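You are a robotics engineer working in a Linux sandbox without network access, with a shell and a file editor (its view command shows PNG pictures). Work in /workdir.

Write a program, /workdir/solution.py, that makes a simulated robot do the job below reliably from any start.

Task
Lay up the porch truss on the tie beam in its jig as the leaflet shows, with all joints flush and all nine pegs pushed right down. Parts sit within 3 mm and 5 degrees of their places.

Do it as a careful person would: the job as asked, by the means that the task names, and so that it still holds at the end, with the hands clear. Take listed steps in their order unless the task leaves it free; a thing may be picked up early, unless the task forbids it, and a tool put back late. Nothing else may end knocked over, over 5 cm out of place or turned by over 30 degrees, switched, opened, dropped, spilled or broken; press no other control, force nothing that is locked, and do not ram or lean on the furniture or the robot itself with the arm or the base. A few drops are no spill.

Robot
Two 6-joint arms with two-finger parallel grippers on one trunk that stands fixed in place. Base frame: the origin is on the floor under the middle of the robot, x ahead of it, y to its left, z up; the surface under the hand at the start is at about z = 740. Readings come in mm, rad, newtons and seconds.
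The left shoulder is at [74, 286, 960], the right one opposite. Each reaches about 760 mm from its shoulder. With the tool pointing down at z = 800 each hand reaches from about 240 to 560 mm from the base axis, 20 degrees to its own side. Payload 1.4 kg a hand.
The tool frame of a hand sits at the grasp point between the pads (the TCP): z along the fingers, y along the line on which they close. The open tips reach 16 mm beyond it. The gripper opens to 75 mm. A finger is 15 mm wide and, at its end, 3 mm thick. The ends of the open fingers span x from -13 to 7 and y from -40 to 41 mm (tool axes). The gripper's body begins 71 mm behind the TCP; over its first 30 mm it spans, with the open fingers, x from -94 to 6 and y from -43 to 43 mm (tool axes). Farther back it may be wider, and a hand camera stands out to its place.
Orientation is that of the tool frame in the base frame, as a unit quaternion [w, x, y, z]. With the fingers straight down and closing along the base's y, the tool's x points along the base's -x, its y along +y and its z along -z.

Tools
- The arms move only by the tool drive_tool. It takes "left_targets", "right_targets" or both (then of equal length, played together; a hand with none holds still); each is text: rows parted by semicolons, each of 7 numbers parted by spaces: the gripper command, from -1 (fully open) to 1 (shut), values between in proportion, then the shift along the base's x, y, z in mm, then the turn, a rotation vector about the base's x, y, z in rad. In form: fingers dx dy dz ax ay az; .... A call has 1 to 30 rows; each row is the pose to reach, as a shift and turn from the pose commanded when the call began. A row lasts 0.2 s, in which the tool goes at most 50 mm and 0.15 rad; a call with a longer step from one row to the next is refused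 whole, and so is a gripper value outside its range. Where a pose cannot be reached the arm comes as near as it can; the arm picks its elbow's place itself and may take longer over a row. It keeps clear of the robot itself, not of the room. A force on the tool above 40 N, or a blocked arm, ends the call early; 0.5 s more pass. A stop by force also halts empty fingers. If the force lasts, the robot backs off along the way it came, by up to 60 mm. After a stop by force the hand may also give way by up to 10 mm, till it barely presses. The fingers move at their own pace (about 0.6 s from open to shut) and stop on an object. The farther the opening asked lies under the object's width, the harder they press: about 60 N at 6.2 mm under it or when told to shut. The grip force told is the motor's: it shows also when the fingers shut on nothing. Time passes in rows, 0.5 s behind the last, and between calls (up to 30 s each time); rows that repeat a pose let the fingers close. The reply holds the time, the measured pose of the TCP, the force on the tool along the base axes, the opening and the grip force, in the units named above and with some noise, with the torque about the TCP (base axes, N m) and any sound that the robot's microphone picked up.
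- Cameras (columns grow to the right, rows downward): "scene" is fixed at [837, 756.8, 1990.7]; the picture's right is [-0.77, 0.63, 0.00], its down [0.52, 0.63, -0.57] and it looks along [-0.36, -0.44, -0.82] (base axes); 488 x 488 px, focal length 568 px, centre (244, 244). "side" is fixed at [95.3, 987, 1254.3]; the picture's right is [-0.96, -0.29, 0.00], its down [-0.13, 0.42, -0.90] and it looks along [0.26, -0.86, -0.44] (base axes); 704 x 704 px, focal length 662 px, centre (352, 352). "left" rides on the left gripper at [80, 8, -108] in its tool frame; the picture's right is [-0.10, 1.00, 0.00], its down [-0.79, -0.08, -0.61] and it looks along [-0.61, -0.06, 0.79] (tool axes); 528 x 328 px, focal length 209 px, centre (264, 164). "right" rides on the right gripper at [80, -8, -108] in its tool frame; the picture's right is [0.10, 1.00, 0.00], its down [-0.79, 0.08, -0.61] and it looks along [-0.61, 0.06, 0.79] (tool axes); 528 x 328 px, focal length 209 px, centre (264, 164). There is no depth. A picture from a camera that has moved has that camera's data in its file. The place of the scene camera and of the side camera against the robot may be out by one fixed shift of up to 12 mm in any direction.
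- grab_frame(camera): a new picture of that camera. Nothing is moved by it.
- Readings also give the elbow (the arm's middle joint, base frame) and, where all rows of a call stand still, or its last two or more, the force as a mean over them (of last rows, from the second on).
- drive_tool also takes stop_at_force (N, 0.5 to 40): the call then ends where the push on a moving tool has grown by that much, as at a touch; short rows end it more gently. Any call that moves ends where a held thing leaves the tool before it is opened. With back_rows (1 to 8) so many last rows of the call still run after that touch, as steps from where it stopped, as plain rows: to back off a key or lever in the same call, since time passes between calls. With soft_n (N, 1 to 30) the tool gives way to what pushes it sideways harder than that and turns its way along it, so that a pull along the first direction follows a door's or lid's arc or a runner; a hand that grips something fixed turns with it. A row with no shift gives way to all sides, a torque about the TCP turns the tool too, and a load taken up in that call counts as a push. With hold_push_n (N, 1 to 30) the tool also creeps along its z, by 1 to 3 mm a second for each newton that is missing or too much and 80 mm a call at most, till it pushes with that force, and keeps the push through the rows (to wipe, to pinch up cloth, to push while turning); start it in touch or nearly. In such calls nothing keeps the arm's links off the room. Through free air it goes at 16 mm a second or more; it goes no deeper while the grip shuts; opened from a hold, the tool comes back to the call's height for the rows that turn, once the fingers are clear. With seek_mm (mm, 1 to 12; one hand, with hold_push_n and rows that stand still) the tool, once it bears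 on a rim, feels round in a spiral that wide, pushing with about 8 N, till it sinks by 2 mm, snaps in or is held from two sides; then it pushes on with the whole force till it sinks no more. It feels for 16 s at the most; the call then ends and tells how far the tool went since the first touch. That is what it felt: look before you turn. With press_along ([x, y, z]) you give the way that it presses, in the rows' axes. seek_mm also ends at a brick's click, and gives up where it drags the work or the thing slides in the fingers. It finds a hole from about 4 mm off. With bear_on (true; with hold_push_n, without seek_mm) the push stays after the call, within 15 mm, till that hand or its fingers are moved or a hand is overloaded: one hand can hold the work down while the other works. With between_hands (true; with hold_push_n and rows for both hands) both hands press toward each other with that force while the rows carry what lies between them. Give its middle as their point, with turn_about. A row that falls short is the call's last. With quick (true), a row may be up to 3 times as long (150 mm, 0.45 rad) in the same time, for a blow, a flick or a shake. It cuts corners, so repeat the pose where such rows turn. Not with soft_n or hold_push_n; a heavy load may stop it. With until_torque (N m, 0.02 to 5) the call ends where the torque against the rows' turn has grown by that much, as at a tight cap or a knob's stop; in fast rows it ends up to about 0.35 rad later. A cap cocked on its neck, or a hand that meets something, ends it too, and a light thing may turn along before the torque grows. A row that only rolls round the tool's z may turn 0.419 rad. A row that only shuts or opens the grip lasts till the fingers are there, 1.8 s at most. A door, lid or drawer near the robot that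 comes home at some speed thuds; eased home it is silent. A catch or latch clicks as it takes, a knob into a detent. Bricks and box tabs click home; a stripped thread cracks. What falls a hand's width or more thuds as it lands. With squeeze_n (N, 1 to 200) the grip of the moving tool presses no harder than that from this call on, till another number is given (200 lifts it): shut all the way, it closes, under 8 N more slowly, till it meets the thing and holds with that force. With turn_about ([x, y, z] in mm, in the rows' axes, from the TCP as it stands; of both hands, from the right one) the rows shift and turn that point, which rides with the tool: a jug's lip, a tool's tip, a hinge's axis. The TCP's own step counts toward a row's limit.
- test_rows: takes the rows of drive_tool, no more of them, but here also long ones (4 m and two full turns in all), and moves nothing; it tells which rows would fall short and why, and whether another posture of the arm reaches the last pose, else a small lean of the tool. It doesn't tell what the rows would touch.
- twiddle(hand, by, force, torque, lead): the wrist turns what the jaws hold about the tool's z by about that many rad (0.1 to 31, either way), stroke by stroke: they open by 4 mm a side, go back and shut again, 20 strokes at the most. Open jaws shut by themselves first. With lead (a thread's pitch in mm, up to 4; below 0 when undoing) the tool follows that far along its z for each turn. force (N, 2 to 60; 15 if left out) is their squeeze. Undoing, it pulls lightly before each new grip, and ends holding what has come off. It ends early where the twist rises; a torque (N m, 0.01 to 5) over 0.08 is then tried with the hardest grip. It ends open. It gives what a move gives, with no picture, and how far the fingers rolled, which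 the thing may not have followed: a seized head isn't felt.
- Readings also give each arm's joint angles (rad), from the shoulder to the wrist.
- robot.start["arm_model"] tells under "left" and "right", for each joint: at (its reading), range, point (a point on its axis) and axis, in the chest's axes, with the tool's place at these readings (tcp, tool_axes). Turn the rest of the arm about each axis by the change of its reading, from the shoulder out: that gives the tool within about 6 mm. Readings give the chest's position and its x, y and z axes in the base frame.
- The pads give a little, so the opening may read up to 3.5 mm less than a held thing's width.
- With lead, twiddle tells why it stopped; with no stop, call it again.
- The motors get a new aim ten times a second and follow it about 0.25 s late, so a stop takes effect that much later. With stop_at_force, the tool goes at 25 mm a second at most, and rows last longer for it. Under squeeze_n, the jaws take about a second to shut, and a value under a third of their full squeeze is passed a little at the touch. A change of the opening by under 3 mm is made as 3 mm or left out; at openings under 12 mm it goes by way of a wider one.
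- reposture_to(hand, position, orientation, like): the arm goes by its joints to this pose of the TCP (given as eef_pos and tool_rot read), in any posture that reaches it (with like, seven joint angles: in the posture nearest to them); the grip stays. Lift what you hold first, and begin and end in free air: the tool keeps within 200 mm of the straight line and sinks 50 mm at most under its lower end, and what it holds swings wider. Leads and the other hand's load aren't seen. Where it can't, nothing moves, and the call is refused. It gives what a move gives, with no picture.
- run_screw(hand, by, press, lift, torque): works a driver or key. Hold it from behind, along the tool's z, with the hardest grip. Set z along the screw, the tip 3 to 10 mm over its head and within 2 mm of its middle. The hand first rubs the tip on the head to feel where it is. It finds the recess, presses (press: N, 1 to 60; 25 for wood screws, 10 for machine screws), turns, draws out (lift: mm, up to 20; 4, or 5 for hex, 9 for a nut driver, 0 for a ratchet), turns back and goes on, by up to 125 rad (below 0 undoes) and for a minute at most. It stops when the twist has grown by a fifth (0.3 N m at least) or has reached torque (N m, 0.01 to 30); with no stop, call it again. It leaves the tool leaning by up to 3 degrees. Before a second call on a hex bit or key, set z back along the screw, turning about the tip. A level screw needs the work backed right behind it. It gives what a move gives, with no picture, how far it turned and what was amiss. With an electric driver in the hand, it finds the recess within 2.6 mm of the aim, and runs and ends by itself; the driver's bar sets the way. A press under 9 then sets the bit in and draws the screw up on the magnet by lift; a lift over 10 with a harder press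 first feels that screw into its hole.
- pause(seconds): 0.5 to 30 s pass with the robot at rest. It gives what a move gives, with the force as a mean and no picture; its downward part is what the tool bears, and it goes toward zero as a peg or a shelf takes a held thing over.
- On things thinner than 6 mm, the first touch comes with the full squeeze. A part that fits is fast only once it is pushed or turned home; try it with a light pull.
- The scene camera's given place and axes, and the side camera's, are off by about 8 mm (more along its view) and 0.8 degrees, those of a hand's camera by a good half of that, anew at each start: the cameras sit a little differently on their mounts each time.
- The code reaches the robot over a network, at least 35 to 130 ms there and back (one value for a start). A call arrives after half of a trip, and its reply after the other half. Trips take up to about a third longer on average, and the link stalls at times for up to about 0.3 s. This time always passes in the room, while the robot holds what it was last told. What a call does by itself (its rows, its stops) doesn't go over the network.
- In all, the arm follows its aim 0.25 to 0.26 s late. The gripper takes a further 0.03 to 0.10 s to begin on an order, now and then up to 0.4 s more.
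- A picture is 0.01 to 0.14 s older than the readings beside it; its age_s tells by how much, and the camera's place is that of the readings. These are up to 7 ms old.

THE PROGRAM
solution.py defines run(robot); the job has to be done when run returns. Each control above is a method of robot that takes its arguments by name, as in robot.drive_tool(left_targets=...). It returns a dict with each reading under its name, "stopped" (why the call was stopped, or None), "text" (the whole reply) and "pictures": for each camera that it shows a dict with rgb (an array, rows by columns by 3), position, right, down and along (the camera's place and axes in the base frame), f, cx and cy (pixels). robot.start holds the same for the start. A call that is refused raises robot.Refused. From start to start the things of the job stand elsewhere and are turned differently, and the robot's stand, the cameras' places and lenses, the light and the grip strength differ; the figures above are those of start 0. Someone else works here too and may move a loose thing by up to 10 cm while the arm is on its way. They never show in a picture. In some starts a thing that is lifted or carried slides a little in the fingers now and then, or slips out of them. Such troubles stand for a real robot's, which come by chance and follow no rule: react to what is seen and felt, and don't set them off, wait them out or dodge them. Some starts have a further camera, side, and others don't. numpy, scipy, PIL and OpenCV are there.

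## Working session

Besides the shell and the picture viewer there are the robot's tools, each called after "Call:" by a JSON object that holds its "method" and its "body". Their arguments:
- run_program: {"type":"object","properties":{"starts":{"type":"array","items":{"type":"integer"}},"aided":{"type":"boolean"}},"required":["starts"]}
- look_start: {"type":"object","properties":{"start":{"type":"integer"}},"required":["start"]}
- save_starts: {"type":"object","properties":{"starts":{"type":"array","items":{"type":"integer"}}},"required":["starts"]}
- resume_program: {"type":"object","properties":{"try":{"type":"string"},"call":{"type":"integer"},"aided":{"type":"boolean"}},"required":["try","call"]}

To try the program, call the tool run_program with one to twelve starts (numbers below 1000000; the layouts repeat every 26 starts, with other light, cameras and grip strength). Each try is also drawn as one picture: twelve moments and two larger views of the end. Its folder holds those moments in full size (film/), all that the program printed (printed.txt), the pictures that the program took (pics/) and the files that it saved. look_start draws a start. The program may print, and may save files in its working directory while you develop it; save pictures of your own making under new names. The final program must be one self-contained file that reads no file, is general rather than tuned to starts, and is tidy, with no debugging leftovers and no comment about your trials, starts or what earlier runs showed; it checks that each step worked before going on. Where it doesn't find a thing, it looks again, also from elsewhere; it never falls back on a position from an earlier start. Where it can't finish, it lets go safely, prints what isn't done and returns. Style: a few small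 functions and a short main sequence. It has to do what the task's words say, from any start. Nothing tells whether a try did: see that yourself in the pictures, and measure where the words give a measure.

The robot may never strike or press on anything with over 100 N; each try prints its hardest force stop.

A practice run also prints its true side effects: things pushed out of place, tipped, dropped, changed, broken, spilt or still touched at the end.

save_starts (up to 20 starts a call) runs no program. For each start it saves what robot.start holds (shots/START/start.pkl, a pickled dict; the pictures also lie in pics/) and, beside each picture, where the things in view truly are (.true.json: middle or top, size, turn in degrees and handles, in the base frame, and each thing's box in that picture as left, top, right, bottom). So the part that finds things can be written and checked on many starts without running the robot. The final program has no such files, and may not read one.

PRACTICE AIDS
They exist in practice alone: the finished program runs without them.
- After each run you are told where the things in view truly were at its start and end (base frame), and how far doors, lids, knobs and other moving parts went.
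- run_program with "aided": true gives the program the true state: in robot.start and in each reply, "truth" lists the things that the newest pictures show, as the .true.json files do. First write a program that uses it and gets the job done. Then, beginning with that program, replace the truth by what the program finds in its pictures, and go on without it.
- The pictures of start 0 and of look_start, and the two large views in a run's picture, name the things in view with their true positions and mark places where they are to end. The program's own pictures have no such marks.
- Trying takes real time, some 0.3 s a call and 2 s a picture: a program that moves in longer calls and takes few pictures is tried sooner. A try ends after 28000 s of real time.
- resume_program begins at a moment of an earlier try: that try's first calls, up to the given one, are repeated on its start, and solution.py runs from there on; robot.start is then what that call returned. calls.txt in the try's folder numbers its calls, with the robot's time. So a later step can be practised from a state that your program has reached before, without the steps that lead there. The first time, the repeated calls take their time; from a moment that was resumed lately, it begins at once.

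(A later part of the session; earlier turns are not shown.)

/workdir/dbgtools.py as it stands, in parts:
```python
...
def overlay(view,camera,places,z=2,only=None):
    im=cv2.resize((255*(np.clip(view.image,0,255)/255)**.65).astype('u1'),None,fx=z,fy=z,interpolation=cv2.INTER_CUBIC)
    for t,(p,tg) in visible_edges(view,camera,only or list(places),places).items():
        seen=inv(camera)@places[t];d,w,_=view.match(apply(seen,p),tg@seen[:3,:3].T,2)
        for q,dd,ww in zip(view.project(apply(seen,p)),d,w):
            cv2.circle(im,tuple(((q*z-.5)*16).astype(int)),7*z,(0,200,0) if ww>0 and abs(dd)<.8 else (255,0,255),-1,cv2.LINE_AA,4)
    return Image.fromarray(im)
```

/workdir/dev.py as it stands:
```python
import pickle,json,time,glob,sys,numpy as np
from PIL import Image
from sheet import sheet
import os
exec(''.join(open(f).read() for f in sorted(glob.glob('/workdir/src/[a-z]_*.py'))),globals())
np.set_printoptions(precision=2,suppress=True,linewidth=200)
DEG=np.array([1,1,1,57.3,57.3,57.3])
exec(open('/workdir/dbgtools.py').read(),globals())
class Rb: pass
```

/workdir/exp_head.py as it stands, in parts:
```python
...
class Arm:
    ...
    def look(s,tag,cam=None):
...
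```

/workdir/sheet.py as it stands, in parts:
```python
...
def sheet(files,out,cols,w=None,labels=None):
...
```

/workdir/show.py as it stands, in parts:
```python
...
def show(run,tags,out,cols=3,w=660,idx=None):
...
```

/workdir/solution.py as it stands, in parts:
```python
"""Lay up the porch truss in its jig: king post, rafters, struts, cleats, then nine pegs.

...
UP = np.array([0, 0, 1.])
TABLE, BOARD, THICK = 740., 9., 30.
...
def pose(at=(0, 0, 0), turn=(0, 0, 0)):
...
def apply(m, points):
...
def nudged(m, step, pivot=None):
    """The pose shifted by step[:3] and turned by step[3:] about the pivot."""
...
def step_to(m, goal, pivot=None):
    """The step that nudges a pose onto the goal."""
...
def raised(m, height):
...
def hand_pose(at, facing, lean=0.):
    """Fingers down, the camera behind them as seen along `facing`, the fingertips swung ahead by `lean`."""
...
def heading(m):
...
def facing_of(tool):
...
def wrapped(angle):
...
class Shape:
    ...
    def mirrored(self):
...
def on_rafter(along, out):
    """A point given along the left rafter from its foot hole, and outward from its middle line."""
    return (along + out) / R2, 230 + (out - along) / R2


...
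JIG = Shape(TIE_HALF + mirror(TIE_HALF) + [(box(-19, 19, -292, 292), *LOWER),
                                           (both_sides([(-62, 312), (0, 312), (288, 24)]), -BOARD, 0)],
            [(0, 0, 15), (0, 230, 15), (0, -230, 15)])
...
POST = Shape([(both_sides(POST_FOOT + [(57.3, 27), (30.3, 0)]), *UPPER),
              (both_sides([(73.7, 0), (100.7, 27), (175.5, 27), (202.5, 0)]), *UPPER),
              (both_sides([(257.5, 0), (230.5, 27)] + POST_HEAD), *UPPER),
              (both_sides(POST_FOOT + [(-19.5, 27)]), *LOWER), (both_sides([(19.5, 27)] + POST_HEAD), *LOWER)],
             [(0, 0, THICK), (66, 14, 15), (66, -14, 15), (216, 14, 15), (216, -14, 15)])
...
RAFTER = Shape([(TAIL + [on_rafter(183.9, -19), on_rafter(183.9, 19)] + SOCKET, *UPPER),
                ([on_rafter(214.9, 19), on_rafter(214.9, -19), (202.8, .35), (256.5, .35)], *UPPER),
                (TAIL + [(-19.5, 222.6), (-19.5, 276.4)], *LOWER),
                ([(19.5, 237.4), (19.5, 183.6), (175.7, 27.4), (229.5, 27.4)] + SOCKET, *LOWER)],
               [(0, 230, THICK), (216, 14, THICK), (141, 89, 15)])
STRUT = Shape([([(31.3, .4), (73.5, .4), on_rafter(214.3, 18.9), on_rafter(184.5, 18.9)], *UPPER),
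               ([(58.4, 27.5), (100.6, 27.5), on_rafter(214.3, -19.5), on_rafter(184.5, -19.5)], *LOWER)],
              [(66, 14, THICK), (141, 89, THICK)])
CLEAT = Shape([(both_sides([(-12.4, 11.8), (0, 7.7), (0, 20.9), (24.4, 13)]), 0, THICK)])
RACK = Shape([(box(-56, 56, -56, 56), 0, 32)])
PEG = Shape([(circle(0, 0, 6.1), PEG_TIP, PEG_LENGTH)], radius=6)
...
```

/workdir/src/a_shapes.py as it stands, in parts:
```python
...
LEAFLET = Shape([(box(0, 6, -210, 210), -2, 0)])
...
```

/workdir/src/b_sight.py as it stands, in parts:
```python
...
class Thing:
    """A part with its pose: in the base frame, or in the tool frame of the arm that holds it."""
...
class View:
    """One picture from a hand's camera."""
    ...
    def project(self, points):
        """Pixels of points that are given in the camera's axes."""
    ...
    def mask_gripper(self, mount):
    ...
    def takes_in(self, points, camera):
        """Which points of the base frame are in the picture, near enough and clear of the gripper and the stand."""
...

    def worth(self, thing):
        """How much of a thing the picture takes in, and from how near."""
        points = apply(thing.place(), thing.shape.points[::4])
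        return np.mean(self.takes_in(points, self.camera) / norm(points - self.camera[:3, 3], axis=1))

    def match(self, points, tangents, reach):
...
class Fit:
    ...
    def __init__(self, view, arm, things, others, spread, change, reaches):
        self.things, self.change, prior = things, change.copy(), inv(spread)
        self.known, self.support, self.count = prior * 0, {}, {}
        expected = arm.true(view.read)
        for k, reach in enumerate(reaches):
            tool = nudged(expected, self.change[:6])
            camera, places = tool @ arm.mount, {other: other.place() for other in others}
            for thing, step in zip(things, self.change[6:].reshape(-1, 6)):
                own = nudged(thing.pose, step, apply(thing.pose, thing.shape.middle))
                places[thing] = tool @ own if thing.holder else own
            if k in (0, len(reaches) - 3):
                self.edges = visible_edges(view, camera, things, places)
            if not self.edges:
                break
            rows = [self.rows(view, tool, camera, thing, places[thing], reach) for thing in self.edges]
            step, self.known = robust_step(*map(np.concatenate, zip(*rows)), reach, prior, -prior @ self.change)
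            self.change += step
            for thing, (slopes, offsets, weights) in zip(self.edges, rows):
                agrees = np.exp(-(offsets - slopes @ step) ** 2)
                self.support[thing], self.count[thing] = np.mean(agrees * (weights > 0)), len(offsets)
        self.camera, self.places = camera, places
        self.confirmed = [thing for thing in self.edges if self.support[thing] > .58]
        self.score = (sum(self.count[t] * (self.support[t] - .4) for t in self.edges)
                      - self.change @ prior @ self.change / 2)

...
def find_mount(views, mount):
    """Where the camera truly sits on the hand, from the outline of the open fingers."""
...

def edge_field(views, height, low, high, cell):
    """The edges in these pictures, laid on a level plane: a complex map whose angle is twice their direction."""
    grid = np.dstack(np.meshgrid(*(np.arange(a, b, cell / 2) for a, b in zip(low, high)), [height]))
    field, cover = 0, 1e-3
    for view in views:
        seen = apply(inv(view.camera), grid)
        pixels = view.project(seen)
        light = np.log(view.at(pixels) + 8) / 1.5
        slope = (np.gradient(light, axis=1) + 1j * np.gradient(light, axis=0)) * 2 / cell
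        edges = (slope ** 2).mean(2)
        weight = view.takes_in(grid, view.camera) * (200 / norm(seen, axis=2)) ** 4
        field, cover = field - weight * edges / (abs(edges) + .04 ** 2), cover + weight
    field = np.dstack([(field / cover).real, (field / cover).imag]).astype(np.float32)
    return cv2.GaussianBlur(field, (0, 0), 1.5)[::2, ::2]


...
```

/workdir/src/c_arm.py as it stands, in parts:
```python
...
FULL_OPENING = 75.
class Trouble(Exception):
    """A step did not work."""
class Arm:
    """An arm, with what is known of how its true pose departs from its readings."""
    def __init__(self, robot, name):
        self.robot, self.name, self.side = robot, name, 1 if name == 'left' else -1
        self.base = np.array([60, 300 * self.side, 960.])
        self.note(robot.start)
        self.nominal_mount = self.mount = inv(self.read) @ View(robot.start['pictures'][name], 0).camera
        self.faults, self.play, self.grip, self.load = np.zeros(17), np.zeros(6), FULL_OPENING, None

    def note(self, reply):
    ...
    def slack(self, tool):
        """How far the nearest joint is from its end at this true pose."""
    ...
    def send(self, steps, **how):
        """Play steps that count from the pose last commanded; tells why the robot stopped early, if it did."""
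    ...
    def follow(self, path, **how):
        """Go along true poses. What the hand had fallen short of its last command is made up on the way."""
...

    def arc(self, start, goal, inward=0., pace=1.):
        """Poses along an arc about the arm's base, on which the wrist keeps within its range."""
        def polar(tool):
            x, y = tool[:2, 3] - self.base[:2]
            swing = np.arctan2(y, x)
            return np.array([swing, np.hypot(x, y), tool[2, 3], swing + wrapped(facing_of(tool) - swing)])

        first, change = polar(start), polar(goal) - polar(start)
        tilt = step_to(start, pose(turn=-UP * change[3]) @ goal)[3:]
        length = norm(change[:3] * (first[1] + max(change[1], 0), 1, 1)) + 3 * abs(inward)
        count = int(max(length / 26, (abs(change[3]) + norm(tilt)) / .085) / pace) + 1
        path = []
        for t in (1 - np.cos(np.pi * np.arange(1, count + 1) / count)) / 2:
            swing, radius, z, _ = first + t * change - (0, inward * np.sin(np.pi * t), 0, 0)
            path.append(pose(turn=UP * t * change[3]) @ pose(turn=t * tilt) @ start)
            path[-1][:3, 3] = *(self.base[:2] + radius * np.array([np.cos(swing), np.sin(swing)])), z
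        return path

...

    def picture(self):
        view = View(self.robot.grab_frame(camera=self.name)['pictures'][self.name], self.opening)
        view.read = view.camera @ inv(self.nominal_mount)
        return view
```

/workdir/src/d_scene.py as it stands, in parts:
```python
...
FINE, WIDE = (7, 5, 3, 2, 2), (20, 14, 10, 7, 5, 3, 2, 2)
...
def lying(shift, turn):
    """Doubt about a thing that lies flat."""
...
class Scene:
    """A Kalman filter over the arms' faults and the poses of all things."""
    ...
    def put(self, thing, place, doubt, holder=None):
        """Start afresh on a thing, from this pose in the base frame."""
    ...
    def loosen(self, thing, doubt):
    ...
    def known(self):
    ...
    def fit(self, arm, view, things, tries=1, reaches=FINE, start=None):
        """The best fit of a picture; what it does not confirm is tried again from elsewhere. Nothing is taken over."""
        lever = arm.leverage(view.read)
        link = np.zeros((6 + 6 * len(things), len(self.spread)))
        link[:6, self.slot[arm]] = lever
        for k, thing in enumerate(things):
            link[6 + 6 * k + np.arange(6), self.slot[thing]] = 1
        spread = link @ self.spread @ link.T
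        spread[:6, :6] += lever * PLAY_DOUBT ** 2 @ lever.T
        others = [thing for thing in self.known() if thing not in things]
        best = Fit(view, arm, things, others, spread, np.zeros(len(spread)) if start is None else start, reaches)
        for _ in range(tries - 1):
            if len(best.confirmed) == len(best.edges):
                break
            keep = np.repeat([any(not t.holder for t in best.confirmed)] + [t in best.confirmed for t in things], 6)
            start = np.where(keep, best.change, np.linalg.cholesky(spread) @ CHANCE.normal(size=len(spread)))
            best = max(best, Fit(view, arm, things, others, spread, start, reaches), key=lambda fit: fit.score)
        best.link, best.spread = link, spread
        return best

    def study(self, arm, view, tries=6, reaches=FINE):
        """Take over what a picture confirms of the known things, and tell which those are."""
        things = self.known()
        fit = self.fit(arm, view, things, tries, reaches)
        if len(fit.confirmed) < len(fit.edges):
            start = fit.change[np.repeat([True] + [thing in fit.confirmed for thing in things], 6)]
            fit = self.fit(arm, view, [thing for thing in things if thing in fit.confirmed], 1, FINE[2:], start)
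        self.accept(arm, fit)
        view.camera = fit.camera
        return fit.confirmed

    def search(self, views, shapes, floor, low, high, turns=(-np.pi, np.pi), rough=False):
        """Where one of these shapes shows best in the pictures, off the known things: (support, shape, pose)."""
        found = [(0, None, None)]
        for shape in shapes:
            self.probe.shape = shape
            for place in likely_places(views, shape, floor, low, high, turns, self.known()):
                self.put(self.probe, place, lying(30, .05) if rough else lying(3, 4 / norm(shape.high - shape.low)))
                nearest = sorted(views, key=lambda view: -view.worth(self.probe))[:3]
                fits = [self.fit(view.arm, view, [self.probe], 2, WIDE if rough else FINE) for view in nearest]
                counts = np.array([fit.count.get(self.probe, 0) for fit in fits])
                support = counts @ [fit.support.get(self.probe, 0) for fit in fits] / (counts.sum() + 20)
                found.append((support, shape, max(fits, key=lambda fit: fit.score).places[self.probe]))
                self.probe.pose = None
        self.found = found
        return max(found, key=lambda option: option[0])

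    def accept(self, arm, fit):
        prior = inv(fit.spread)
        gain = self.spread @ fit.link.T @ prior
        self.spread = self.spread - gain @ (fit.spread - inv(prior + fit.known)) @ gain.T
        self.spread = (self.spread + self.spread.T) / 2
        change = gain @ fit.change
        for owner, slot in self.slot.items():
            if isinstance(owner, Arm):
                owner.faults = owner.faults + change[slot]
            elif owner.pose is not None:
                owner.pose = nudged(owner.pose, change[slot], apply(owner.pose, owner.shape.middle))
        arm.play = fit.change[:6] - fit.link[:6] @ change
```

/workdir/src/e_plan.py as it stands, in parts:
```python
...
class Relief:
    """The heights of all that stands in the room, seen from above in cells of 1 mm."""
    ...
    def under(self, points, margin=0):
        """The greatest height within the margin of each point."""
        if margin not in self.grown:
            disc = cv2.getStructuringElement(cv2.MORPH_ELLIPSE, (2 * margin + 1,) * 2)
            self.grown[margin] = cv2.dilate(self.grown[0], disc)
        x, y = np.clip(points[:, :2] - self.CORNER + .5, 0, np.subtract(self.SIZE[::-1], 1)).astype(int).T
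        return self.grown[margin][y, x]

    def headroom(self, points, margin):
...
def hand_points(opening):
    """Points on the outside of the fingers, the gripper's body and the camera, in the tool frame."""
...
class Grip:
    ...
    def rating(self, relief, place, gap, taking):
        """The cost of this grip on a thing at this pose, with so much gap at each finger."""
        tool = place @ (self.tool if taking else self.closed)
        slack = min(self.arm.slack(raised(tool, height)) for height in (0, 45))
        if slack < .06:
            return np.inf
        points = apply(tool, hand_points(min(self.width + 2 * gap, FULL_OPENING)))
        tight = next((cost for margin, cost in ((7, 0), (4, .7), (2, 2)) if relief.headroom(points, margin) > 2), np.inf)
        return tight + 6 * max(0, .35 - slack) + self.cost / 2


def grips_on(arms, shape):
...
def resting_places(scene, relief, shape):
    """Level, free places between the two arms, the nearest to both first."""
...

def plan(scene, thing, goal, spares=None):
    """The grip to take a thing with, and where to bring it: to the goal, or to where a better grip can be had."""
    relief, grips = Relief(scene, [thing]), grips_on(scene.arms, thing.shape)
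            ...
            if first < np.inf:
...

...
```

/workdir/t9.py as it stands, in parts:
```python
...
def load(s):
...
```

```bash
cd /workdir; python - <<'E'
s=open('src/b_sight.py').read()
a=s.index('def edge_field(')
s=s[:a]+'''class Mosaic:
    """The edges in some pictures, laid on a level plane as a complex map whose angle is twice their direction."""

    def __init__(self, views, height, low, high, cell=3.):
        grid = np.dstack(np.meshgrid(*(np.arange(a, b, cell / 2) for a, b in zip(low, high)), [height]))
        field, cover = 0, 1e-3
        for view in views:
            seen = apply(inv(view.camera), grid)
            light = np.log(view.at(view.project(seen)) + 8) / cell
            edges = ((np.gradient(light, axis=1) + 1j * np.gradient(light, axis=0)) ** 2).mean(2)
            weight = view.takes_in(grid, view.camera) * (200 / norm(seen, axis=2)) ** 4
            field, cover = field - weight * edges / (abs(edges) + .03 ** 2), cover + weight
        field = np.dstack([(field / cover).real, (field / cover).imag]).astype(np.float32)
        self.field, self.grid = cv2.GaussianBlur(field, (0, 0), 1.5)[::2, ::2], grid[::2, ::2]
        self.views, self.cell = views, cell

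    def places(self, shape, allowed=True, turn_range=np.pi, count=5):
        """The poses on the floor z = 0 at which the top edges of a shape show best."""
        top = (shape.points[:, 2] == shape.high[2]) | (shape.points[:, 2] == 0) & (shape is JIG)
        points, tangents = (shape.points[top] - shape.middle) @ (1, 1j, 0), shape.tangents[top] @ (1, 1j, 0)
        half = int(abs(points).max() / self.cell) + 2
        field, best, best_turn = np.pad(self.field, ((half, half), (half, half), (0, 0))), -1, 0
        for turn in np.arange(-turn_range, turn_range, min(.1, 2 / half, turn_range / 3)):
            cells = np.round(points * np.exp(1j * turn) / self.cell) + half * (1 + 1j)
            kernel = np.zeros((2 * half + 1,) * 2, np.complex64)
            np.add.at(kernel, (cells.imag.astype(int), cells.real.astype(int)), (tangents * np.exp(1j * turn)) ** 2)
            score = cv2.matchTemplate(field, np.dstack([kernel.real, kernel.imag]), cv2.TM_CCORR) * allowed
            best, best_turn = np.maximum(best, score), np.where(score > best, turn, best_turn)
        peaks = zip(*np.nonzero((best == cv2.dilate(best, np.ones((7, 7)))) & (best > 0)))
        return [pose(self.grid[peak] * (1, 1, 0), UP * best_turn[peak]) @ pose(-shape.middle * (1, 1, 0))
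                for peak in sorted(peaks, key=lambda peak: -best[peak])[:count]]
'''
s=s.replace('''    def worth(self, thing):
        """How much of a thing the picture takes in, and from how near."""
        points = apply(thing.place(), thing.shape.points[::4])
        return np.mean(self.takes_in(points, self.camera) / norm(points - self.camera[:3, 3], axis=1))
''','''    def worth(self, points, camera):
        """How many of the points a picture takes in, and from how near."""
        return np.mean(self.takes_in(points, camera)) ** 2 / norm(points - camera[:3, 3], axis=1).mean()
''')
s=s.replace("        self.confirmed = [thing for thing in self.edges if self.support[thing] > .58]\n","        self.confirmed = [thing for thing in self.edges if self.support[thing] > .58]\n        self.good = [thing for thing in self.edges if self.support[thing] > .72]\n")
open('src/b_sight.py','w').write(s)

s=open('src/d_scene.py').read()
a=s.index('    def search(');b=s.index('    def accept(')
s=s[:a]+'''    def look(self, arm):
        return self.study(arm, arm.picture())

    def check(self, views, shape, place, doubt, reaches=FINE):
        """How well the pictures bear out a shape near this pose, and the pose that they show."""
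        probe, points = self.probe, apply(place, shape.points[::4])
        probe.shape = shape
        self.put(probe, place, doubt)
        nearest = sorted(views, key=lambda view: -view.worth(points, view.camera))[:3]
        fits = [self.fit(view.arm, view, [probe], 3, reaches) for view in nearest]
        probe.pose, counts = None, np.array([fit.count.get(probe, 0) for fit in fits])
        support = counts @ [fit.support.get(probe, 0) for fit in fits] / (counts.sum() + 20)
        return support, max(fits, key=lambda fit: fit.score).places[probe]

'''+s[b:]
s=s.replace("if len(best.confirmed) == len(best.edges):\n                break","if len(best.good) == len(best.edges):\n                break")
s=s.replace("keep = np.repeat([any(not t.holder for t in best.confirmed)] + [t in best.confirmed for t in things], 6)","keep = np.repeat([any(not t.holder for t in best.good)] + [t in best.good for t in things], 6)")
s=s.replace("def study(self, arm, view, tries=6, reaches=FINE):","def study(self, arm, view, tries=4, reaches=FINE, start=None):")
s=s.replace("fit = self.fit(arm, view, things, tries, reaches)\n","fit = self.fit(arm, view, things, tries, reaches, start)\n")
s=s.replace("        view.camera = fit.camera\n","        view.camera, self.last = fit.camera, fit\n")
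open('src/d_scene.py','w').write(s)

s=open('src/c_arm.py').read()
a=s.index('    def picture(')
s=s[:a]+'''    def picture(self):
        view = View(self.robot.grab_frame(camera=self.name)['pictures'][self.name], self.opening)
        view.arm, view.read = self, view.camera @ inv(self.nominal_mount)
        self.read = view.read
        view.camera = self.tool() @ self.mount
        view.mask_gripper(self.mount)
        return view
'''
s=s.replace("def arc(self, start, goal, inward=0., pace=1.):","def arc(self, start, goal, inward=0., upward=0., pace=1.):")
s=s.replace("+ 3 * abs(inward)\n","+ 2 * np.hypot(inward, upward)\n")
s=s.replace("first + t * change - (0, inward * np.sin(np.pi * t), 0, 0)","first + t * change + np.sqrt(4 * t * (1 - t)) * np.array([0, -inward, upward, 0])")
open('src/c_arm.py','w').write(s)

s=open('src/e_plan.py').read()
s=s.replace("x, y = np.clip(points[:, :2] - self.CORNER + .5, 0, np.subtract(self.SIZE[::-1], 1)).astype(int).T\n        return self.grown[margin][y, x]","cell = np.clip(points[..., :2] - self.CORNER + .5, 0, np.subtract(self.SIZE[::-1], 1)).astype(int)\n        return self.grown[margin][cell[..., 1], cell[..., 0]]")
s=s.replace("for height in (0, 45))","for height in (0, 60))")
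a=s.index('def plan(')
s=s[:a]+'''def plan(scene, thing, goal, spares=()):
    """The grip to take a thing with, and where to bring it: to the goal, or to where a better grip can be had."""
    relief, grips, round_ = Relief(scene, [thing]), grips_on(scene.arms, thing.shape), thing.shape.radius
    takes = {grip: grip.rating(relief, thing.pose, 7, True) for grip in grips}
    fits = {grip: grip.rating(relief, raised(goal, CLEAT_SHORT * (thing.shape is CLEAT)), 3, False) + grip.cost
            for grip in grips if grip.cost < 2.5}

    def twins(grip):
        return [g for g in fits if g is grip or round_ and (g.arm, g.lean) == (grip.arm, grip.lean)]

    options = [(takes[grip] + fits[twin], grip, twin, goal) for grip in fits for twin in twins(grip)]
    firsts, seconds = (sorted((g for g in cost if cost[g] < np.inf), key=cost.get)[:6] for cost in (takes, fits))
    if firsts and seconds and min(cost for cost, *_ in options) > takes[firsts[0]] + fits[seconds[0]] + RELAY_COST:
        for place in spares if round_ else islice(resting_places(scene, relief, thing.shape), 300):
            first = min(((takes[g] + twin.rating(relief, place, 4, False), g, twin)
                         for g in firsts for twin in twins(g) or [g]), key=lambda option: option[0])
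            if first[0] < np.inf:
                second = min(fits[g] + twin.rating(relief, place, 7, True) for g in seconds for twin in twins(g))
                options.append((first[0] + second + RELAY_COST, *first[1:], place))
    cost, grip, twin, place = min(options, key=lambda option: option[0])
    if cost == np.inf:
        raise Trouble(f'no way to bring the {thing.name} to its place')
    return grip, place @ twin.closed @ inv(grip.closed), place is goal


def travel(scene, arm, goal):
    """Lift clear, swing over on a way that is free, and come down to the goal."""
    relief, start = Relief(scene), arm.tool()
    points = np.vstack([hand_points(round(opening)) for opening in (arm.opening, max(arm.grip, 12))]
                       + [apply(arm.load.pose, arm.load.shape.points[::2])] if arm.load else
                       [hand_points(round(arm.opening)), hand_points(round(arm.grip))])
    ends = [next((raised(end, up) for up in range(0, 70, 5) if relief.headroom(apply(raised(end, up), points), 14) > 8),
                 raised(end, 60)) for end in (start, goal)]

    def risk(way):
        path = arm.arc(*ends, *way, pace=.5)
        swept = np.vstack([apply(tool, points) for tool in path])
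        room = sum(min(0, relief.headroom(swept, margin) - margin / 2) / margin ** 2 for margin in (4, 9, 16))
        return -room + 30 * max(0, .03 - min(map(arm.slack, path[1::3]))) + np.hypot(*way) * 1e-5

    ways = [(0, 0)] if risk((0, 0)) == 0 else product((0, 50, 110, -50), (0, 25, 55, 100, 150))
    path = arm.arc(*ends, *min(ways, key=risk))
    path = arm.arc(start, ends[0], pace=.6)[:99 * (ends[0][2, 3] > start[2, 3])] + path
    arm.play = np.zeros(6)
    if stopped := arm.follow(path + arm.arc(ends[1], goal, pace=.6)):
        raise Trouble(f'the {arm.name} arm was stopped on its way: {stopped}')


def lookout(scene, points, avoid=None):
    """The arm and pose from which these points are best seen."""
    relief, middle, options = Relief(scene), points.mean(0), []
    for arm, facing, back, z, lean in product(scene.arms, np.arange(12) * np.pi / 6, (-40, 20, 80, 160),
                                              (850, 900, 950), (-.12, .1, .35)):
        tool = hand_pose((*(middle[:2] - back * np.array([np.cos(facing), np.sin(facing)])), z), facing, lean)
        if avoid is None or abs(wrapped(facing - facing_of(avoid))) > .9:
            options.append((arm.open_view.worth(points, tool @ arm.mount), arm, tool))
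    for _, arm, tool in sorted(options, key=lambda option: -option[0]):
        if arm.slack(tool) > .1 and relief.headroom(apply(tool, hand_points(FULL_OPENING)), 16) > 20:
            return arm, tool
    raise Trouble('no place to look from')


RELAY_COST, CLEAT_SHORT = 3, 16
'''
open('src/e_plan.py','w').write(s)
E
cat > src/f_find.py <<'E'


# ---------------------------------------------------------------- finding things

# Where each hand looks from at first: swing, radius, height, lean, twist. The last is also where it waits.
STATIONS = [(-.85, 330, 960, -.14, .6), (-.95, 380, 900, -.1, .3), (-.6, 340, 930, -.1, -.5), (-.55, 430, 900, 0, .2),
            (-.1, 430, 900, 0, 0), (-.2, 300, 960, -.14, 0), (.35, 290, 940, -.1, -1.7), (.3, 420, 900, 0, -.2),
            (0, 300, 940, -.1, 1.4), (.75, 400, 900, -.1, -.3), (.8, 330, 940, -.1, .6), (.95, 300, 950, -.1, 0)]
TABLE_AREA = np.array([150, -820]), np.array([800, 760])


def take_turn(scene, arm):
    """Get the other arm out of this one's way."""
    for other in scene.arms:
        wait = other.station(*STATIONS[-1])
        if other is not arm and norm(step_to(other.tool(), wait)[:3]) > 30:
            travel(scene, other, wait)


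def calibrate(scene, arm):
    """Look round with one hand, and learn from its fingers and from the jig where its camera truly is."""
    views, jig = [], scene.jig
    for station in STATIONS:
        arm.follow(arm.arc(arm.tool(), arm.station(*station)))
        views.append(arm.picture())
    arm.mount, arm.open_view = find_mount(views, arm.mount), views[0]
    for view in views:
        view.camera = view.read @ arm.mount
        view.mask_gripper(arm.mount)
    for first in views[:6]:
        places = Mosaic([first], TABLE + BOARD + THICK, (150, -560), (720, 560), 5.).places(JIG, turn_range=.25)
        support, place = max(((scene.check([first], JIG, place, lying(30, .05), WIDE)[0], place) for place in
                              (raised(place, TABLE + BOARD) for place in places)), key=lambda option: option[0])
        if support > .7:
            break
    else:
        raise Trouble('the jig was not found')
    if jig.pose is None:
        scene.put(jig, place, lying(30, .05))
    start = np.r_[step_to(first.read, jig.pose @ inv(place) @ first.read), np.zeros(6)]
    for view in sorted(views, key=lambda view: view is not first):
        scene.study(arm, view, 12, WIDE, start if view is first else None)
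    return views


def search(scene, mosaic, things, level=TABLE):
    """Which of these things the pictures show best where nothing else lies: (support, thing, pose)."""
    relief, found = Relief(scene, things), [(0, None, None)]
    allowed = abs(relief.under(mosaic.grid, 4) - level) < 11
    for thing in things:
        for place in mosaic.places(thing.shape, allowed):
            place = raised(place, relief.under(apply(place, thing.shape.middle)))
            support, place = scene.check(mosaic.views, thing.shape, place, rough(thing))
            found.append((support, thing, place))
    return max(found, key=lambda option: option[0])


def rough(thing):
    return lying(3, 4 / norm(thing.shape.high - thing.shape.low))


def close_views(scene, points):
    """Two pictures of these points from different sides."""
    views, tool = [], None
    for _ in range(2):
        arm, tool = lookout(scene, points, tool)
        take_turn(scene, arm)
        arm.grip = FULL_OPENING
        travel(scene, arm, tool)
        views.append(arm.picture())
        scene.study(arm, views[-1])
    return views


def survey(scene):
    """Find the jig, the leaflet and all the parts."""
    views = [view for arm in scene.arms for view in calibrate(scene, arm)]
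    foot = apply(scene.jig.pose, (385, 0, 0))[:2]
    scene.leaflet = raised(Mosaic(views, TABLE, foot - (45, 300), foot + (45, 300), 2.).places(LEAFLET, True, .09)[0], TABLE)
    mosaic = Mosaic(views, TABLE + THICK, *TABLE_AREA)
    for kind in ([scene.post], scene.rafters, [scene.rack], scene.struts, scene.cleats):
        while missing := list({thing.shape: thing for thing in kind if thing.pose is None}.values()):
            support, thing, place = search(scene, mosaic, missing)
            if support < .5:
                raise Trouble(f'the {missing[0].name} was not found')
            if kind is scene.struts:
                points = apply(place, thing.shape.points[::4])
                near = Mosaic(close_views(scene, points), TABLE + THICK, points[:, :2].min(0) - 30, points[:, :2].max(0) + 30)
                support, thing, place = search(scene, near, missing)
            scene.put(thing, place, rough(thing))
    for peg, at in zip(scene.pegs, product((-36, 0, 36), repeat=2)):
        scene.put(peg, scene.rack.pose @ pose((*at, 7.5)), lying(3, .001))
    for view in views:
        scene.study(view.arm, view)
E
cat > src/g_job.py <<'E'


# ---------------------------------------------------------------- taking and laying

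def new_scene(robot):
    jig, post, rack = Thing('jig', JIG), Thing('king post', POST), Thing('peg rack', RACK)
    rafters = [Thing('left rafter', RAFTER), Thing('right rafter', RAFTER.mirrored())]
    struts = [Thing('left strut', STRUT), Thing('right strut', STRUT.mirrored())]
    cleats, pegs = [Thing('cleat', CLEAT) for _ in range(2)], [Thing('peg', PEG) for _ in range(9)]
    scene = Scene([Arm(robot, 'left'), Arm(robot, 'right')], [jig, post, rack] + rafters + struts + cleats + pegs)
    scene.jig, scene.post, scene.rack, scene.rafters, scene.struts, scene.cleats, scene.pegs = (
        jig, post, rack, rafters, struts, cleats, pegs)
    return scene


def steer(scene, arm, thing, aim, within, rounds=4):
    """Look, and correct the tool toward aim(), till it is there."""
    for k in range(rounds + 1):
        if thing.holder:
            scene.loosen(thing, (.3, .05, .3, .001, .004, .001))
        if thing not in scene.look(arm):
            raise Trouble(f'the {thing.name} is not where it was')
        step = step_to(arm.tool(), aim())
        miss = norm(step[:3] * (1, 1, .4)) + norm(step[3:] * (.4, .4, 1)) * norm(thing.shape.high - thing.shape.low) / 2
        log('  steer', step * DEG, miss)
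        if miss < within or k == rounds:
            return miss
        arm.follow(arm.arc(arm.tool(), aim(), pace=.5))


def take(scene, thing, grip):
    arm = grip.arm
    take_turn(scene, arm)
    relief, tool = Relief(scene, [thing]), thing.pose @ grip.tool
    arm.grip = next((opening for opening in np.minimum(grip.width + np.array([22, 18]), FULL_OPENING)
                     if relief.headroom(apply(tool, hand_points(opening)), 5) > 2), min(grip.width + 14, FULL_OPENING))
    travel(scene, arm, raised(tool, 35))
    scene.loosen(thing, lying(1, .005))
    steer(scene, arm, thing, lambda: raised(thing.pose @ grip.tool, 35), 5)
    arm.follow(arm.arc(arm.tool(), thing.pose @ grip.tool, pace=.3))
    steer(scene, arm, thing, lambda: thing.pose @ grip.tool, 4, 2)
    arm.grip = 0
    arm.send([np.zeros(6)] * 4)
    log('closed', arm.opening, grip.width)
    if abs(arm.opening - grip.width + 1) > 4:
        raise Trouble(f'the fingers missed the {thing.name}')
    held = inv(grip.closed)
    off = step_to(held, inv(arm.tool()) @ thing.pose, np.array([0, 0, 10]))
    held = nudged(held, off * (1, 0, 1, 0, 1, 0), np.array([0, 0, 10]))
    scene.put(thing, arm.tool() @ held, (1, 1.5, 1, .015, .015, .015), arm)
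    arm.load = thing
    scene.look(arm)
E
cat > dbg.py <<'E'


# ---- dev only
import pickle, time, json, traceback
from PIL import Image
np.set_printoptions(precision=2, suppress=True, linewidth=200)
DEG = np.array([1, 1, 1, 57.3, 57.3, 57.3])
exec(open('/workdir/dbgtools.py').read(), globals())
STATE = dict(calls=0, pics=0, t0=time.time(), file=None, reply=None)
def log(*a):
    if STATE['file'] is None: STATE['file'] = open('log.txt', 'w')
    print(f"[{STATE['calls']}]", *[round(float(v), 2) if isinstance(v, (float, np.floating)) else v for v in a], file=STATE['file'], flush=True)
class Spy:
    def __init__(s, robot): s.r = robot; s.start = robot.start; s.Refused = robot.Refused
    def __getattr__(s, n):
        def call(**k):
            r = getattr(s.r, n)(**k); STATE['calls'] += 1; STATE['reply'] = r
            if 'truth' in r: STATE['truth'] = r['truth']
            if n != 'grab_frame' and (r.get('stopped') or 'reach' in r['text']): log('!!', r.get('stopped'), r['text'][:200].replace('\n', ' '))
            return r
        return call
_study = Scene.study
def study(self, arm, view, *a, **k):
    out = _study(self, arm, view, *a, **k); f = self.last
    if not hasattr(view, 'n'):
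        view.n = STATE['pics']; STATE['pics'] += 1
        pickle.dump((np.round((np.clip(view.image, 0, 255) * 16) ** (1 / 1.5)).astype('u1'), view.free, view.focal, view.centre, f.camera,
                     [(self.things.index(t), m, t in out) for t, m in f.places.items()]), open(f'view{view.n:03d}.pkl', 'wb'))
    if STATE.get('verbose'): log(f'  pic{view.n}', arm.play * DEG, ' '.join(f"{t.name[:3]}{t.name[-3:]}:{f.support[t]:.2f}" for t in f.edges if t.name != 'peg' or t.holder))
    return out
Scene.study = study
def save(scene, name):
    pickle.dump(dict(arms=[{k: getattr(a, k) for k in ('nominal_mount', 'mount', 'faults', 'play', 'grip')} for a in scene.arms], spread=scene.spread, leaflet=scene.leaflet,
                     things=[(t.pose, t.holder and t.holder.name) for t in scene.things], calls=STATE['calls'],
                     views=[{k: getattr(a.open_view, k) for k in ('free', 'focal', 'centre')} for a in scene.arms]), open(f'ck_{name}.pkl', 'wb'))
    log('CHECKPOINT', name)
def restore(robot, path):
    d = pickle.load(open(path, 'rb')); STATE['calls'] = d['calls']
    st = pickle.load(open('/workdir/shots/0/start.pkl', 'rb')); st.update({k: v for k, v in robot.start.items() if k != 'pictures'}); robot.start = st
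    scene = new_scene(robot); A = {a.name: a for a in scene.arms}
    for a, v, w in zip(scene.arms, d['arms'], d['views']):
        a.__dict__.update(v); a.open_view = View.__new__(View); a.open_view.__dict__.update(w)
    for t, (m, h) in zip(scene.things, d['things']):
        t.pose, t.holder = m, A.get(h)
        if h: A[h].load = t
    scene.spread, scene.leaflet = d['spread'], d['leaflet']
    return scene
def report(scene):
    for t in scene.known():
        if t.name != 'peg': log(t.name, t.middle().round(1), np.degrees(heading(t.place())))
def run(robot):
    try: experiment(Spy(robot))
    except Exception: log(traceback.format_exc()); print(traceback.format_exc()[-600:])
    log('real seconds', time.time() - STATE['t0'])
E
cat > build.sh <<'E'
#!/bin/bash
cd /workdir; cat src/[a-z]_*.py dbg.py "$1" > solution.py; python -m py_compile solution.py
E
chmod +x build.sh
cat > x1.py <<'E'
def experiment(robot):
    scene = new_scene(robot)
    survey(scene); report(scene); log('leaflet', (inv(scene.jig.pose) @ scene.leaflet)[:2, 3]); save(scene, 'survey'); STATE['verbose'] = 1
    thing, goal = scene.post, scene.jig.pose
    grip, place, final = plan(scene, thing, goal); arm = grip.arm; log(arm.name, grip.lean, final)
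    take(scene, thing, grip)
    aim = lambda h: (lambda: raised(scene.jig.pose, h) @ inv(thing.pose))
    travel(scene, arm, aim(38)())
    scene.loosen(thing, (1, .3, 1, .005, .03, .005))
    steer(scene, arm, thing, aim(38), 1)
    save(scene, 'hover')
E
./build.sh x1.py
cat > vw.py <<'E'
"usage: vw.py run n1 n2 ... [-c cols] [-z zoom] [-crop]"
from dev import *
import argparse
p=argparse.ArgumentParser();p.add_argument('run');p.add_argument('n',type=int,nargs='+');p.add_argument('-c',type=int,default=2);p.add_argument('-z',type=int,default=2);p.add_argument('-w',type=int,default=800);p.add_argument('-box',type=int,nargs=4,default=[0,0,528,270]);p.add_argument('-raw',action='store_true');a=p.parse_args()
rb=Rb();rb.start=pickle.load(open('/workdir/shots/0/start.pkl','rb'));sc=new_scene(rb);ims=[]
for n in a.n:
    im,free,f,c,cam,pl=pickle.load(open(f'{a.run}/view{n:03d}.pkl','rb'))
    v=View.__new__(View);v.image=im.astype('f')**1.5/16;v.free,v.focal,v.centre=free,f,c
    places={sc.things[i]:m for i,m,ok in pl if sc.things[i].shape}
    ims.append(overlay(v,cam,{} if a.raw else places,a.z).crop([k*a.z for k in a.box]))
sheet(ims,'/workdir/v/a.png',a.c,w=a.w,labels=a.n)
E
sed -i 's|/255)\*\*.65)|/255)**.48)|' dbgtools.py
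```

```text
(no output)
```

Call:
{"method": "run_program", "body": {"starts": [1]}}

```text
start 1: the program ran to its end; ended at 154 s after 79 calls; force stops 0; side effects: truss king is still touched; picture: runs/008_start1/film.png
truly, at the start (base frame, mm): wide king post middle [416.0, 464.0, 755.0], turned -30.0 degrees; long rafter middle [466.0, 144.0, 755.0], turned 135.0 degrees; long rafter middle [466.0, -265.0, 755.0], turned -135.0 degrees; red strut middle [322.0, -472.0, 755.0], turned 15.0 degrees; red strut middle [288.0, -570.0, 755.0], turned -171.0 degrees; dovetailed cleat middle [434.0, 254.0, 755.0], turned -59.0 degrees; dovetailed cleat middle [565.0, 238.0, 755.0], turned -122.0 degrees; short peg middle [524.0, -360.0, 775.0], turned -84.0 degrees; short peg middle [528.0, -396.0, 775.0], turned -84.0 degrees; short peg middle [531.0, -432.0, 775.0], turned -84.0 degrees; short peg middle [560.0, -357.0, 775.0], turned -84.0 degrees; short peg middle [563.0, -393.0, 775.0], turned -84.0 degrees; short peg middle [567.0, -428.0, 775.0], turned -84.0 degrees; short peg middle [596.0, -353.0, 775.0], turned -84.0 degrees; short peg middle [599.0, -389.0, 775.0], turned -84.0 degrees; short peg middle [603.0, -425.0, 775.0], turned -84.0 degrees
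truly, at the end (base frame, mm): wide king post middle [402.0, -59.0, 798.0], turned 0.0 degrees; long rafter middle [466.0, 144.0, 755.0], turned 135.0 degrees; long rafter middle [466.0, -265.0, 755.0], turned -135.0 degrees; red strut middle [322.0, -472.0, 755.0], turned 15.0 degrees; red strut middle [288.0, -570.0, 755.0], turned -171.0 degrees; dovetailed cleat middle [434.0, 254.0, 755.0], turned -59.0 degrees; dovetailed cleat middle [565.0, 238.0, 755.0], turned -122.0 degrees; short peg middle [524.0, -360.0, 775.0], turned -84.0 degrees; short peg middle [528.0, -396.0, 775.0], turned -84.0 degrees; short peg middle [531.0, -432.0, 775.0], turned -84.0 degrees; short peg middle [560.0, -357.0, 775.0], turned -84.0 degrees; short peg middle [563.0, -393.0, 775.0], turned -84.0 degrees; short peg middle [567.0, -428.0, 775.0], turned -84.0 degrees; short peg middle [596.0, -353.0, 775.0], turned -84.0 degrees; short peg middle [599.0, -389.0, 775.0], turned -84.0 degrees; short peg middle [603.0, -425.0, 775.0], turned -84.0 degrees
```

```bash
cd /workdir; cat runs/008_start1/log.txt; tail -3 runs/008_start1/calls.txt | cut -c1-200; ls runs/008_start1 | grep view | tail -1
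```

```text
[59] jig [394.6 -60.4 759.5] -0.01
[59] king post [413.2 464.5 755. ] -30.42
[59] peg rack [ 560.4 -392.9  756. ] 95.8
[59] left rafter [462.8 157.9 755. ] -0.04
[59] right rafter [ 462.6 -278.5  755. ] -0.01
[59] left strut [ 324.3 -463.1  755. ] -30.01
[59] right strut [ 276.3 -564.3  755. ] -126.11
[59] cleat [561.8 237.9 755. ] -31.82
[59] cleat [430.7 254.2 755. ] 31.65
[59] leaflet [366.58 -54.98]
[59] CHECKPOINT survey
[59] left 0.15 True
[62]   pic28 [-1.06  1.24  0.26  0.13  0.16  0.22] jigjig:0.94 kinost:0.91 lefter:0.95 cleeat:0.85
[62]   steer [ 3.59 -2.46 -2.85 -0.7   0.06 -0.74] 6.8
[64]   pic29 [-0.94  1.19 -0.05  0.14  0.18  0.22] jigjig:0.88 kinost:0.92 lefter:0.93 cleeat:0.82
[64]   steer [-0.68 -0.44  0.58  0.03 -0.01  0.26] 1.62
[66]   pic30 [-0.52  0.81  0.47  0.11  0.09  0.15] kinost:0.95 lefter:0.72 cleeat:0.84
[66]   steer [ 0.25  0.18 -0.65  0.09 -0.02  0.38] 1.53
[67] closed 53.7 54
[68]   pic31 [-0.46  1.37  0.88  0.17  0.03  0.11] kinost:0.95 lefter:0.71 cleeat:0.88
[71]   pic32 [-0.13  1.74 -1.62  0.23  0.33  0.17] jigjig:0.96 kinost:0.84 pegack:0.95 lefter:0.91 rigter:0.82 cleeat:0.81
[71]   steer [ 0.46 -2.88  7.62 -0.48  1.22 -0.04] 5.76
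[73]   pic33 [-0.42  1.06 -0.86  0.22  0.17  0.09] jigjig:0.94 kinost:0.87 pegack:0.94 lefter:0.90 rigter:0.81 cleeat:0.82
[73]   steer [-1.36  0.54 -1.09 -0.33  0.61  0.05] 2.36
[75]   pic34 [-1.6   0.24 -2.    0.33  0.26 -0.11] jigjig:0.96 kinost:0.89 pegack:0.93 lefter:0.89 rigter:0.79 cleeat:0.81
[75]   steer [ 2.47  0.08  5.33 -0.29 -0.54  0.14] 4.09
[77]   pic35 [-1.44 -0.01 -1.02  0.18  0.2  -0.1 ] jigjig:0.94 kinost:0.87 pegack:0.95 lefter:0.92 rigter:0.82 cleeat:0.80
[77]   steer [-1.06  1.91 -4.1   0.36 -0.11 -0.02] 3.18
[79]   pic36 [-1.59  0.18 -1.79  0.22  0.3  -0.08] jigjig:0.95 kinost:0.89 pegack:0.95 lefter:0.89 rigter:0.81 cleeat:0.81
[79]   steer [ 2.1  -1.55  3.9  -0.22 -0.63 -0.04] 3.83
[79] CHECKPOINT hover
[79] real seconds 113.52
77 152.7 s grab_frame
78 153.6 s drive_tool
79 153.7 s grab_frame
view036.pkl
```

```bash
cd /workdir; python vw.py runs/008_start1 30 36; ls runs/008_start1 | grep -v view; sed -n 70,72p runs/008_start1/calls.txt
```

```text
calls.txt
ck_hover.pkl
ck_survey.pkl
film
film.png
log.txt
pics
printed.txt
solution.py
70 149.6 s drive_tool
71 149.7 s grab_frame
72 150.6 s drive_tool
```

View /workdir/v/a.png

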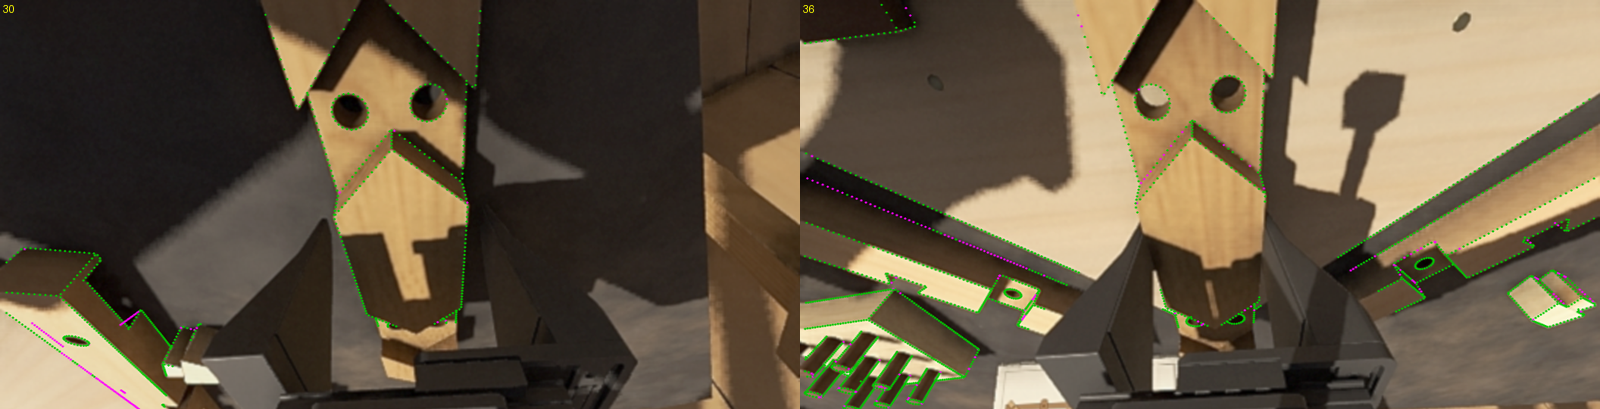

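```bash
cd /workdir; cat > x2.py <<'E'
def experiment(robot):
    scene = restore(robot, '/workdir/runs/008_start1/ck_hover.pkl'); arm = scene.arms[0]; thing = scene.post
    r0 = arm.read; cmd = np.zeros(6)
    def go(step, n=1, **k):
        nonlocal cmd
        cmd = cmd + step; st = arm.send([np.array(step, float)] * n, **k)
        return step_to(r0, arm.read) * DEG
    go([0, 0, 6, 0, 0, 0])
    for ax, u in ((2, 1), (0, 1), (1, 1), (5, .003)):
        out = []
        for d in [1, 1, 1, 1, 1, -1, -1, -1, -1, -1, -1, -1, 2, 0, 0]:
            e = go(np.eye(6)[ax] * d * u); out.append(f'{cmd[ax]*DEG[ax]:.1f}:{e[ax]:.1f}')
        log(ax, ' '.join(out), e, arm.force)
    for k in range(3):
        arm.note(robot.pause(seconds=2)); log('pause', step_to(r0, arm.read) * DEG, arm.force)
    log(STATE['reply']['text'])
    st = arm.send([np.array([3, 3, -k, 0, 0, 0.]) for k in range(3, 45, 3)], stop_at_force=6)
    log('touch', st, step_to(r0, arm.read) * DEG, arm.force); log(STATE['reply']['text'])
    for k in range(2):
        arm.send([np.zeros(6)] * 3); log('still', step_to(r0, arm.read) * DEG, arm.force)
    arm.send([np.zeros(6)] * 8, hold_push_n=8, press_along=[0, 0, -1]); log('push', step_to(r0, arm.read) * DEG, arm.force); log(STATE['reply']['text'])
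    scene.loosen(thing, (1, .3, 1, .005, .03, .005)); scene.look(arm); log('off', step_to(scene.jig.pose, thing.place(), apply(scene.jig.pose, (0, 0, 0))) * DEG)
    arm.send([np.zeros(6)] * 8, hold_push_n=12, press_along=[0, 0, -1], seek_mm=6); log('seek', step_to(r0, arm.read) * DEG, arm.force); log(STATE['reply']['text'])
    scene.loosen(thing, (1, .3, 1, .005, .03, .005)); scene.look(arm); log('off', step_to(scene.jig.pose, thing.place(), apply(scene.jig.pose, (0, 0, 0))) * DEG)
E
./build.sh x2.py
```

```text
(no output)
```

Call:
{"method": "resume_program", "body": {"try": "008_start1", "call": 79}}

```text
start 1: the program ran to its end; ended at 226 s after 71 calls; force stops 0; side effects: truss king is still touched; picture: runs/009_start1/film.png
truly, at the start (base frame, mm): wide king post middle [416.0, 464.0, 755.0], turned -30.0 degrees; long rafter middle [466.0, 144.0, 755.0], turned 135.0 degrees; long rafter middle [466.0, -265.0, 755.0], turned -135.0 degrees; red strut middle [322.0, -472.0, 755.0], turned 15.0 degrees; red strut middle [288.0, -570.0, 755.0], turned -171.0 degrees; dovetailed cleat middle [434.0, 254.0, 755.0], turned -59.0 degrees; dovetailed cleat middle [565.0, 238.0, 755.0], turned -122.0 degrees; short peg middle [524.0, -360.0, 775.0], turned -84.0 degrees; short peg middle [528.0, -396.0, 775.0], turned -84.0 degrees; short peg middle [531.0, -432.0, 775.0], turned -84.0 degrees; short peg middle [560.0, -357.0, 775.0], turned -84.0 degrees; short peg middle [563.0, -393.0, 775.0], turned -84.0 degrees; short peg middle [567.0, -428.0, 775.0], turned -84.0 degrees; short peg middle [596.0, -353.0, 775.0], turned -84.0 degrees; short peg middle [599.0, -389.0, 775.0], turned -84.0 degrees; short peg middle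 [603.0, -425.0, 775.0], turned -84.0 degrees
truly, at the end (base frame, mm): wide king post middle [412.0, -60.0, 772.0], turned 0.0 degrees; long rafter middle [466.0, 144.0, 755.0], turned 135.0 degrees; long rafter middle [466.0, -265.0, 755.0], turned -135.0 degrees; red strut middle [322.0, -472.0, 755.0], turned 15.0 degrees; red strut middle [288.0, -570.0, 755.0], turned -171.0 degrees; dovetailed cleat middle [434.0, 254.0, 755.0], turned -59.0 degrees; dovetailed cleat middle [565.0, 238.0, 755.0], turned -122.0 degrees; short peg middle [524.0, -360.0, 775.0], turned -84.0 degrees; short peg middle [528.0, -396.0, 775.0], turned -84.0 degrees; short peg middle [531.0, -432.0, 775.0], turned -84.0 degrees; short peg middle [560.0, -357.0, 775.0], turned -84.0 degrees; short peg middle [563.0, -393.0, 775.0], turned -84.0 degrees; short peg middle [567.0, -428.0, 775.0], turned -84.0 degrees; short peg middle [596.0, -353.0, 775.0], turned -84.0 degrees; short peg middle [599.0, -389.0, 775.0], turned -84.0 degrees; short peg middle [603.0, -425.0, 775.0], turned -84.0 degrees
```

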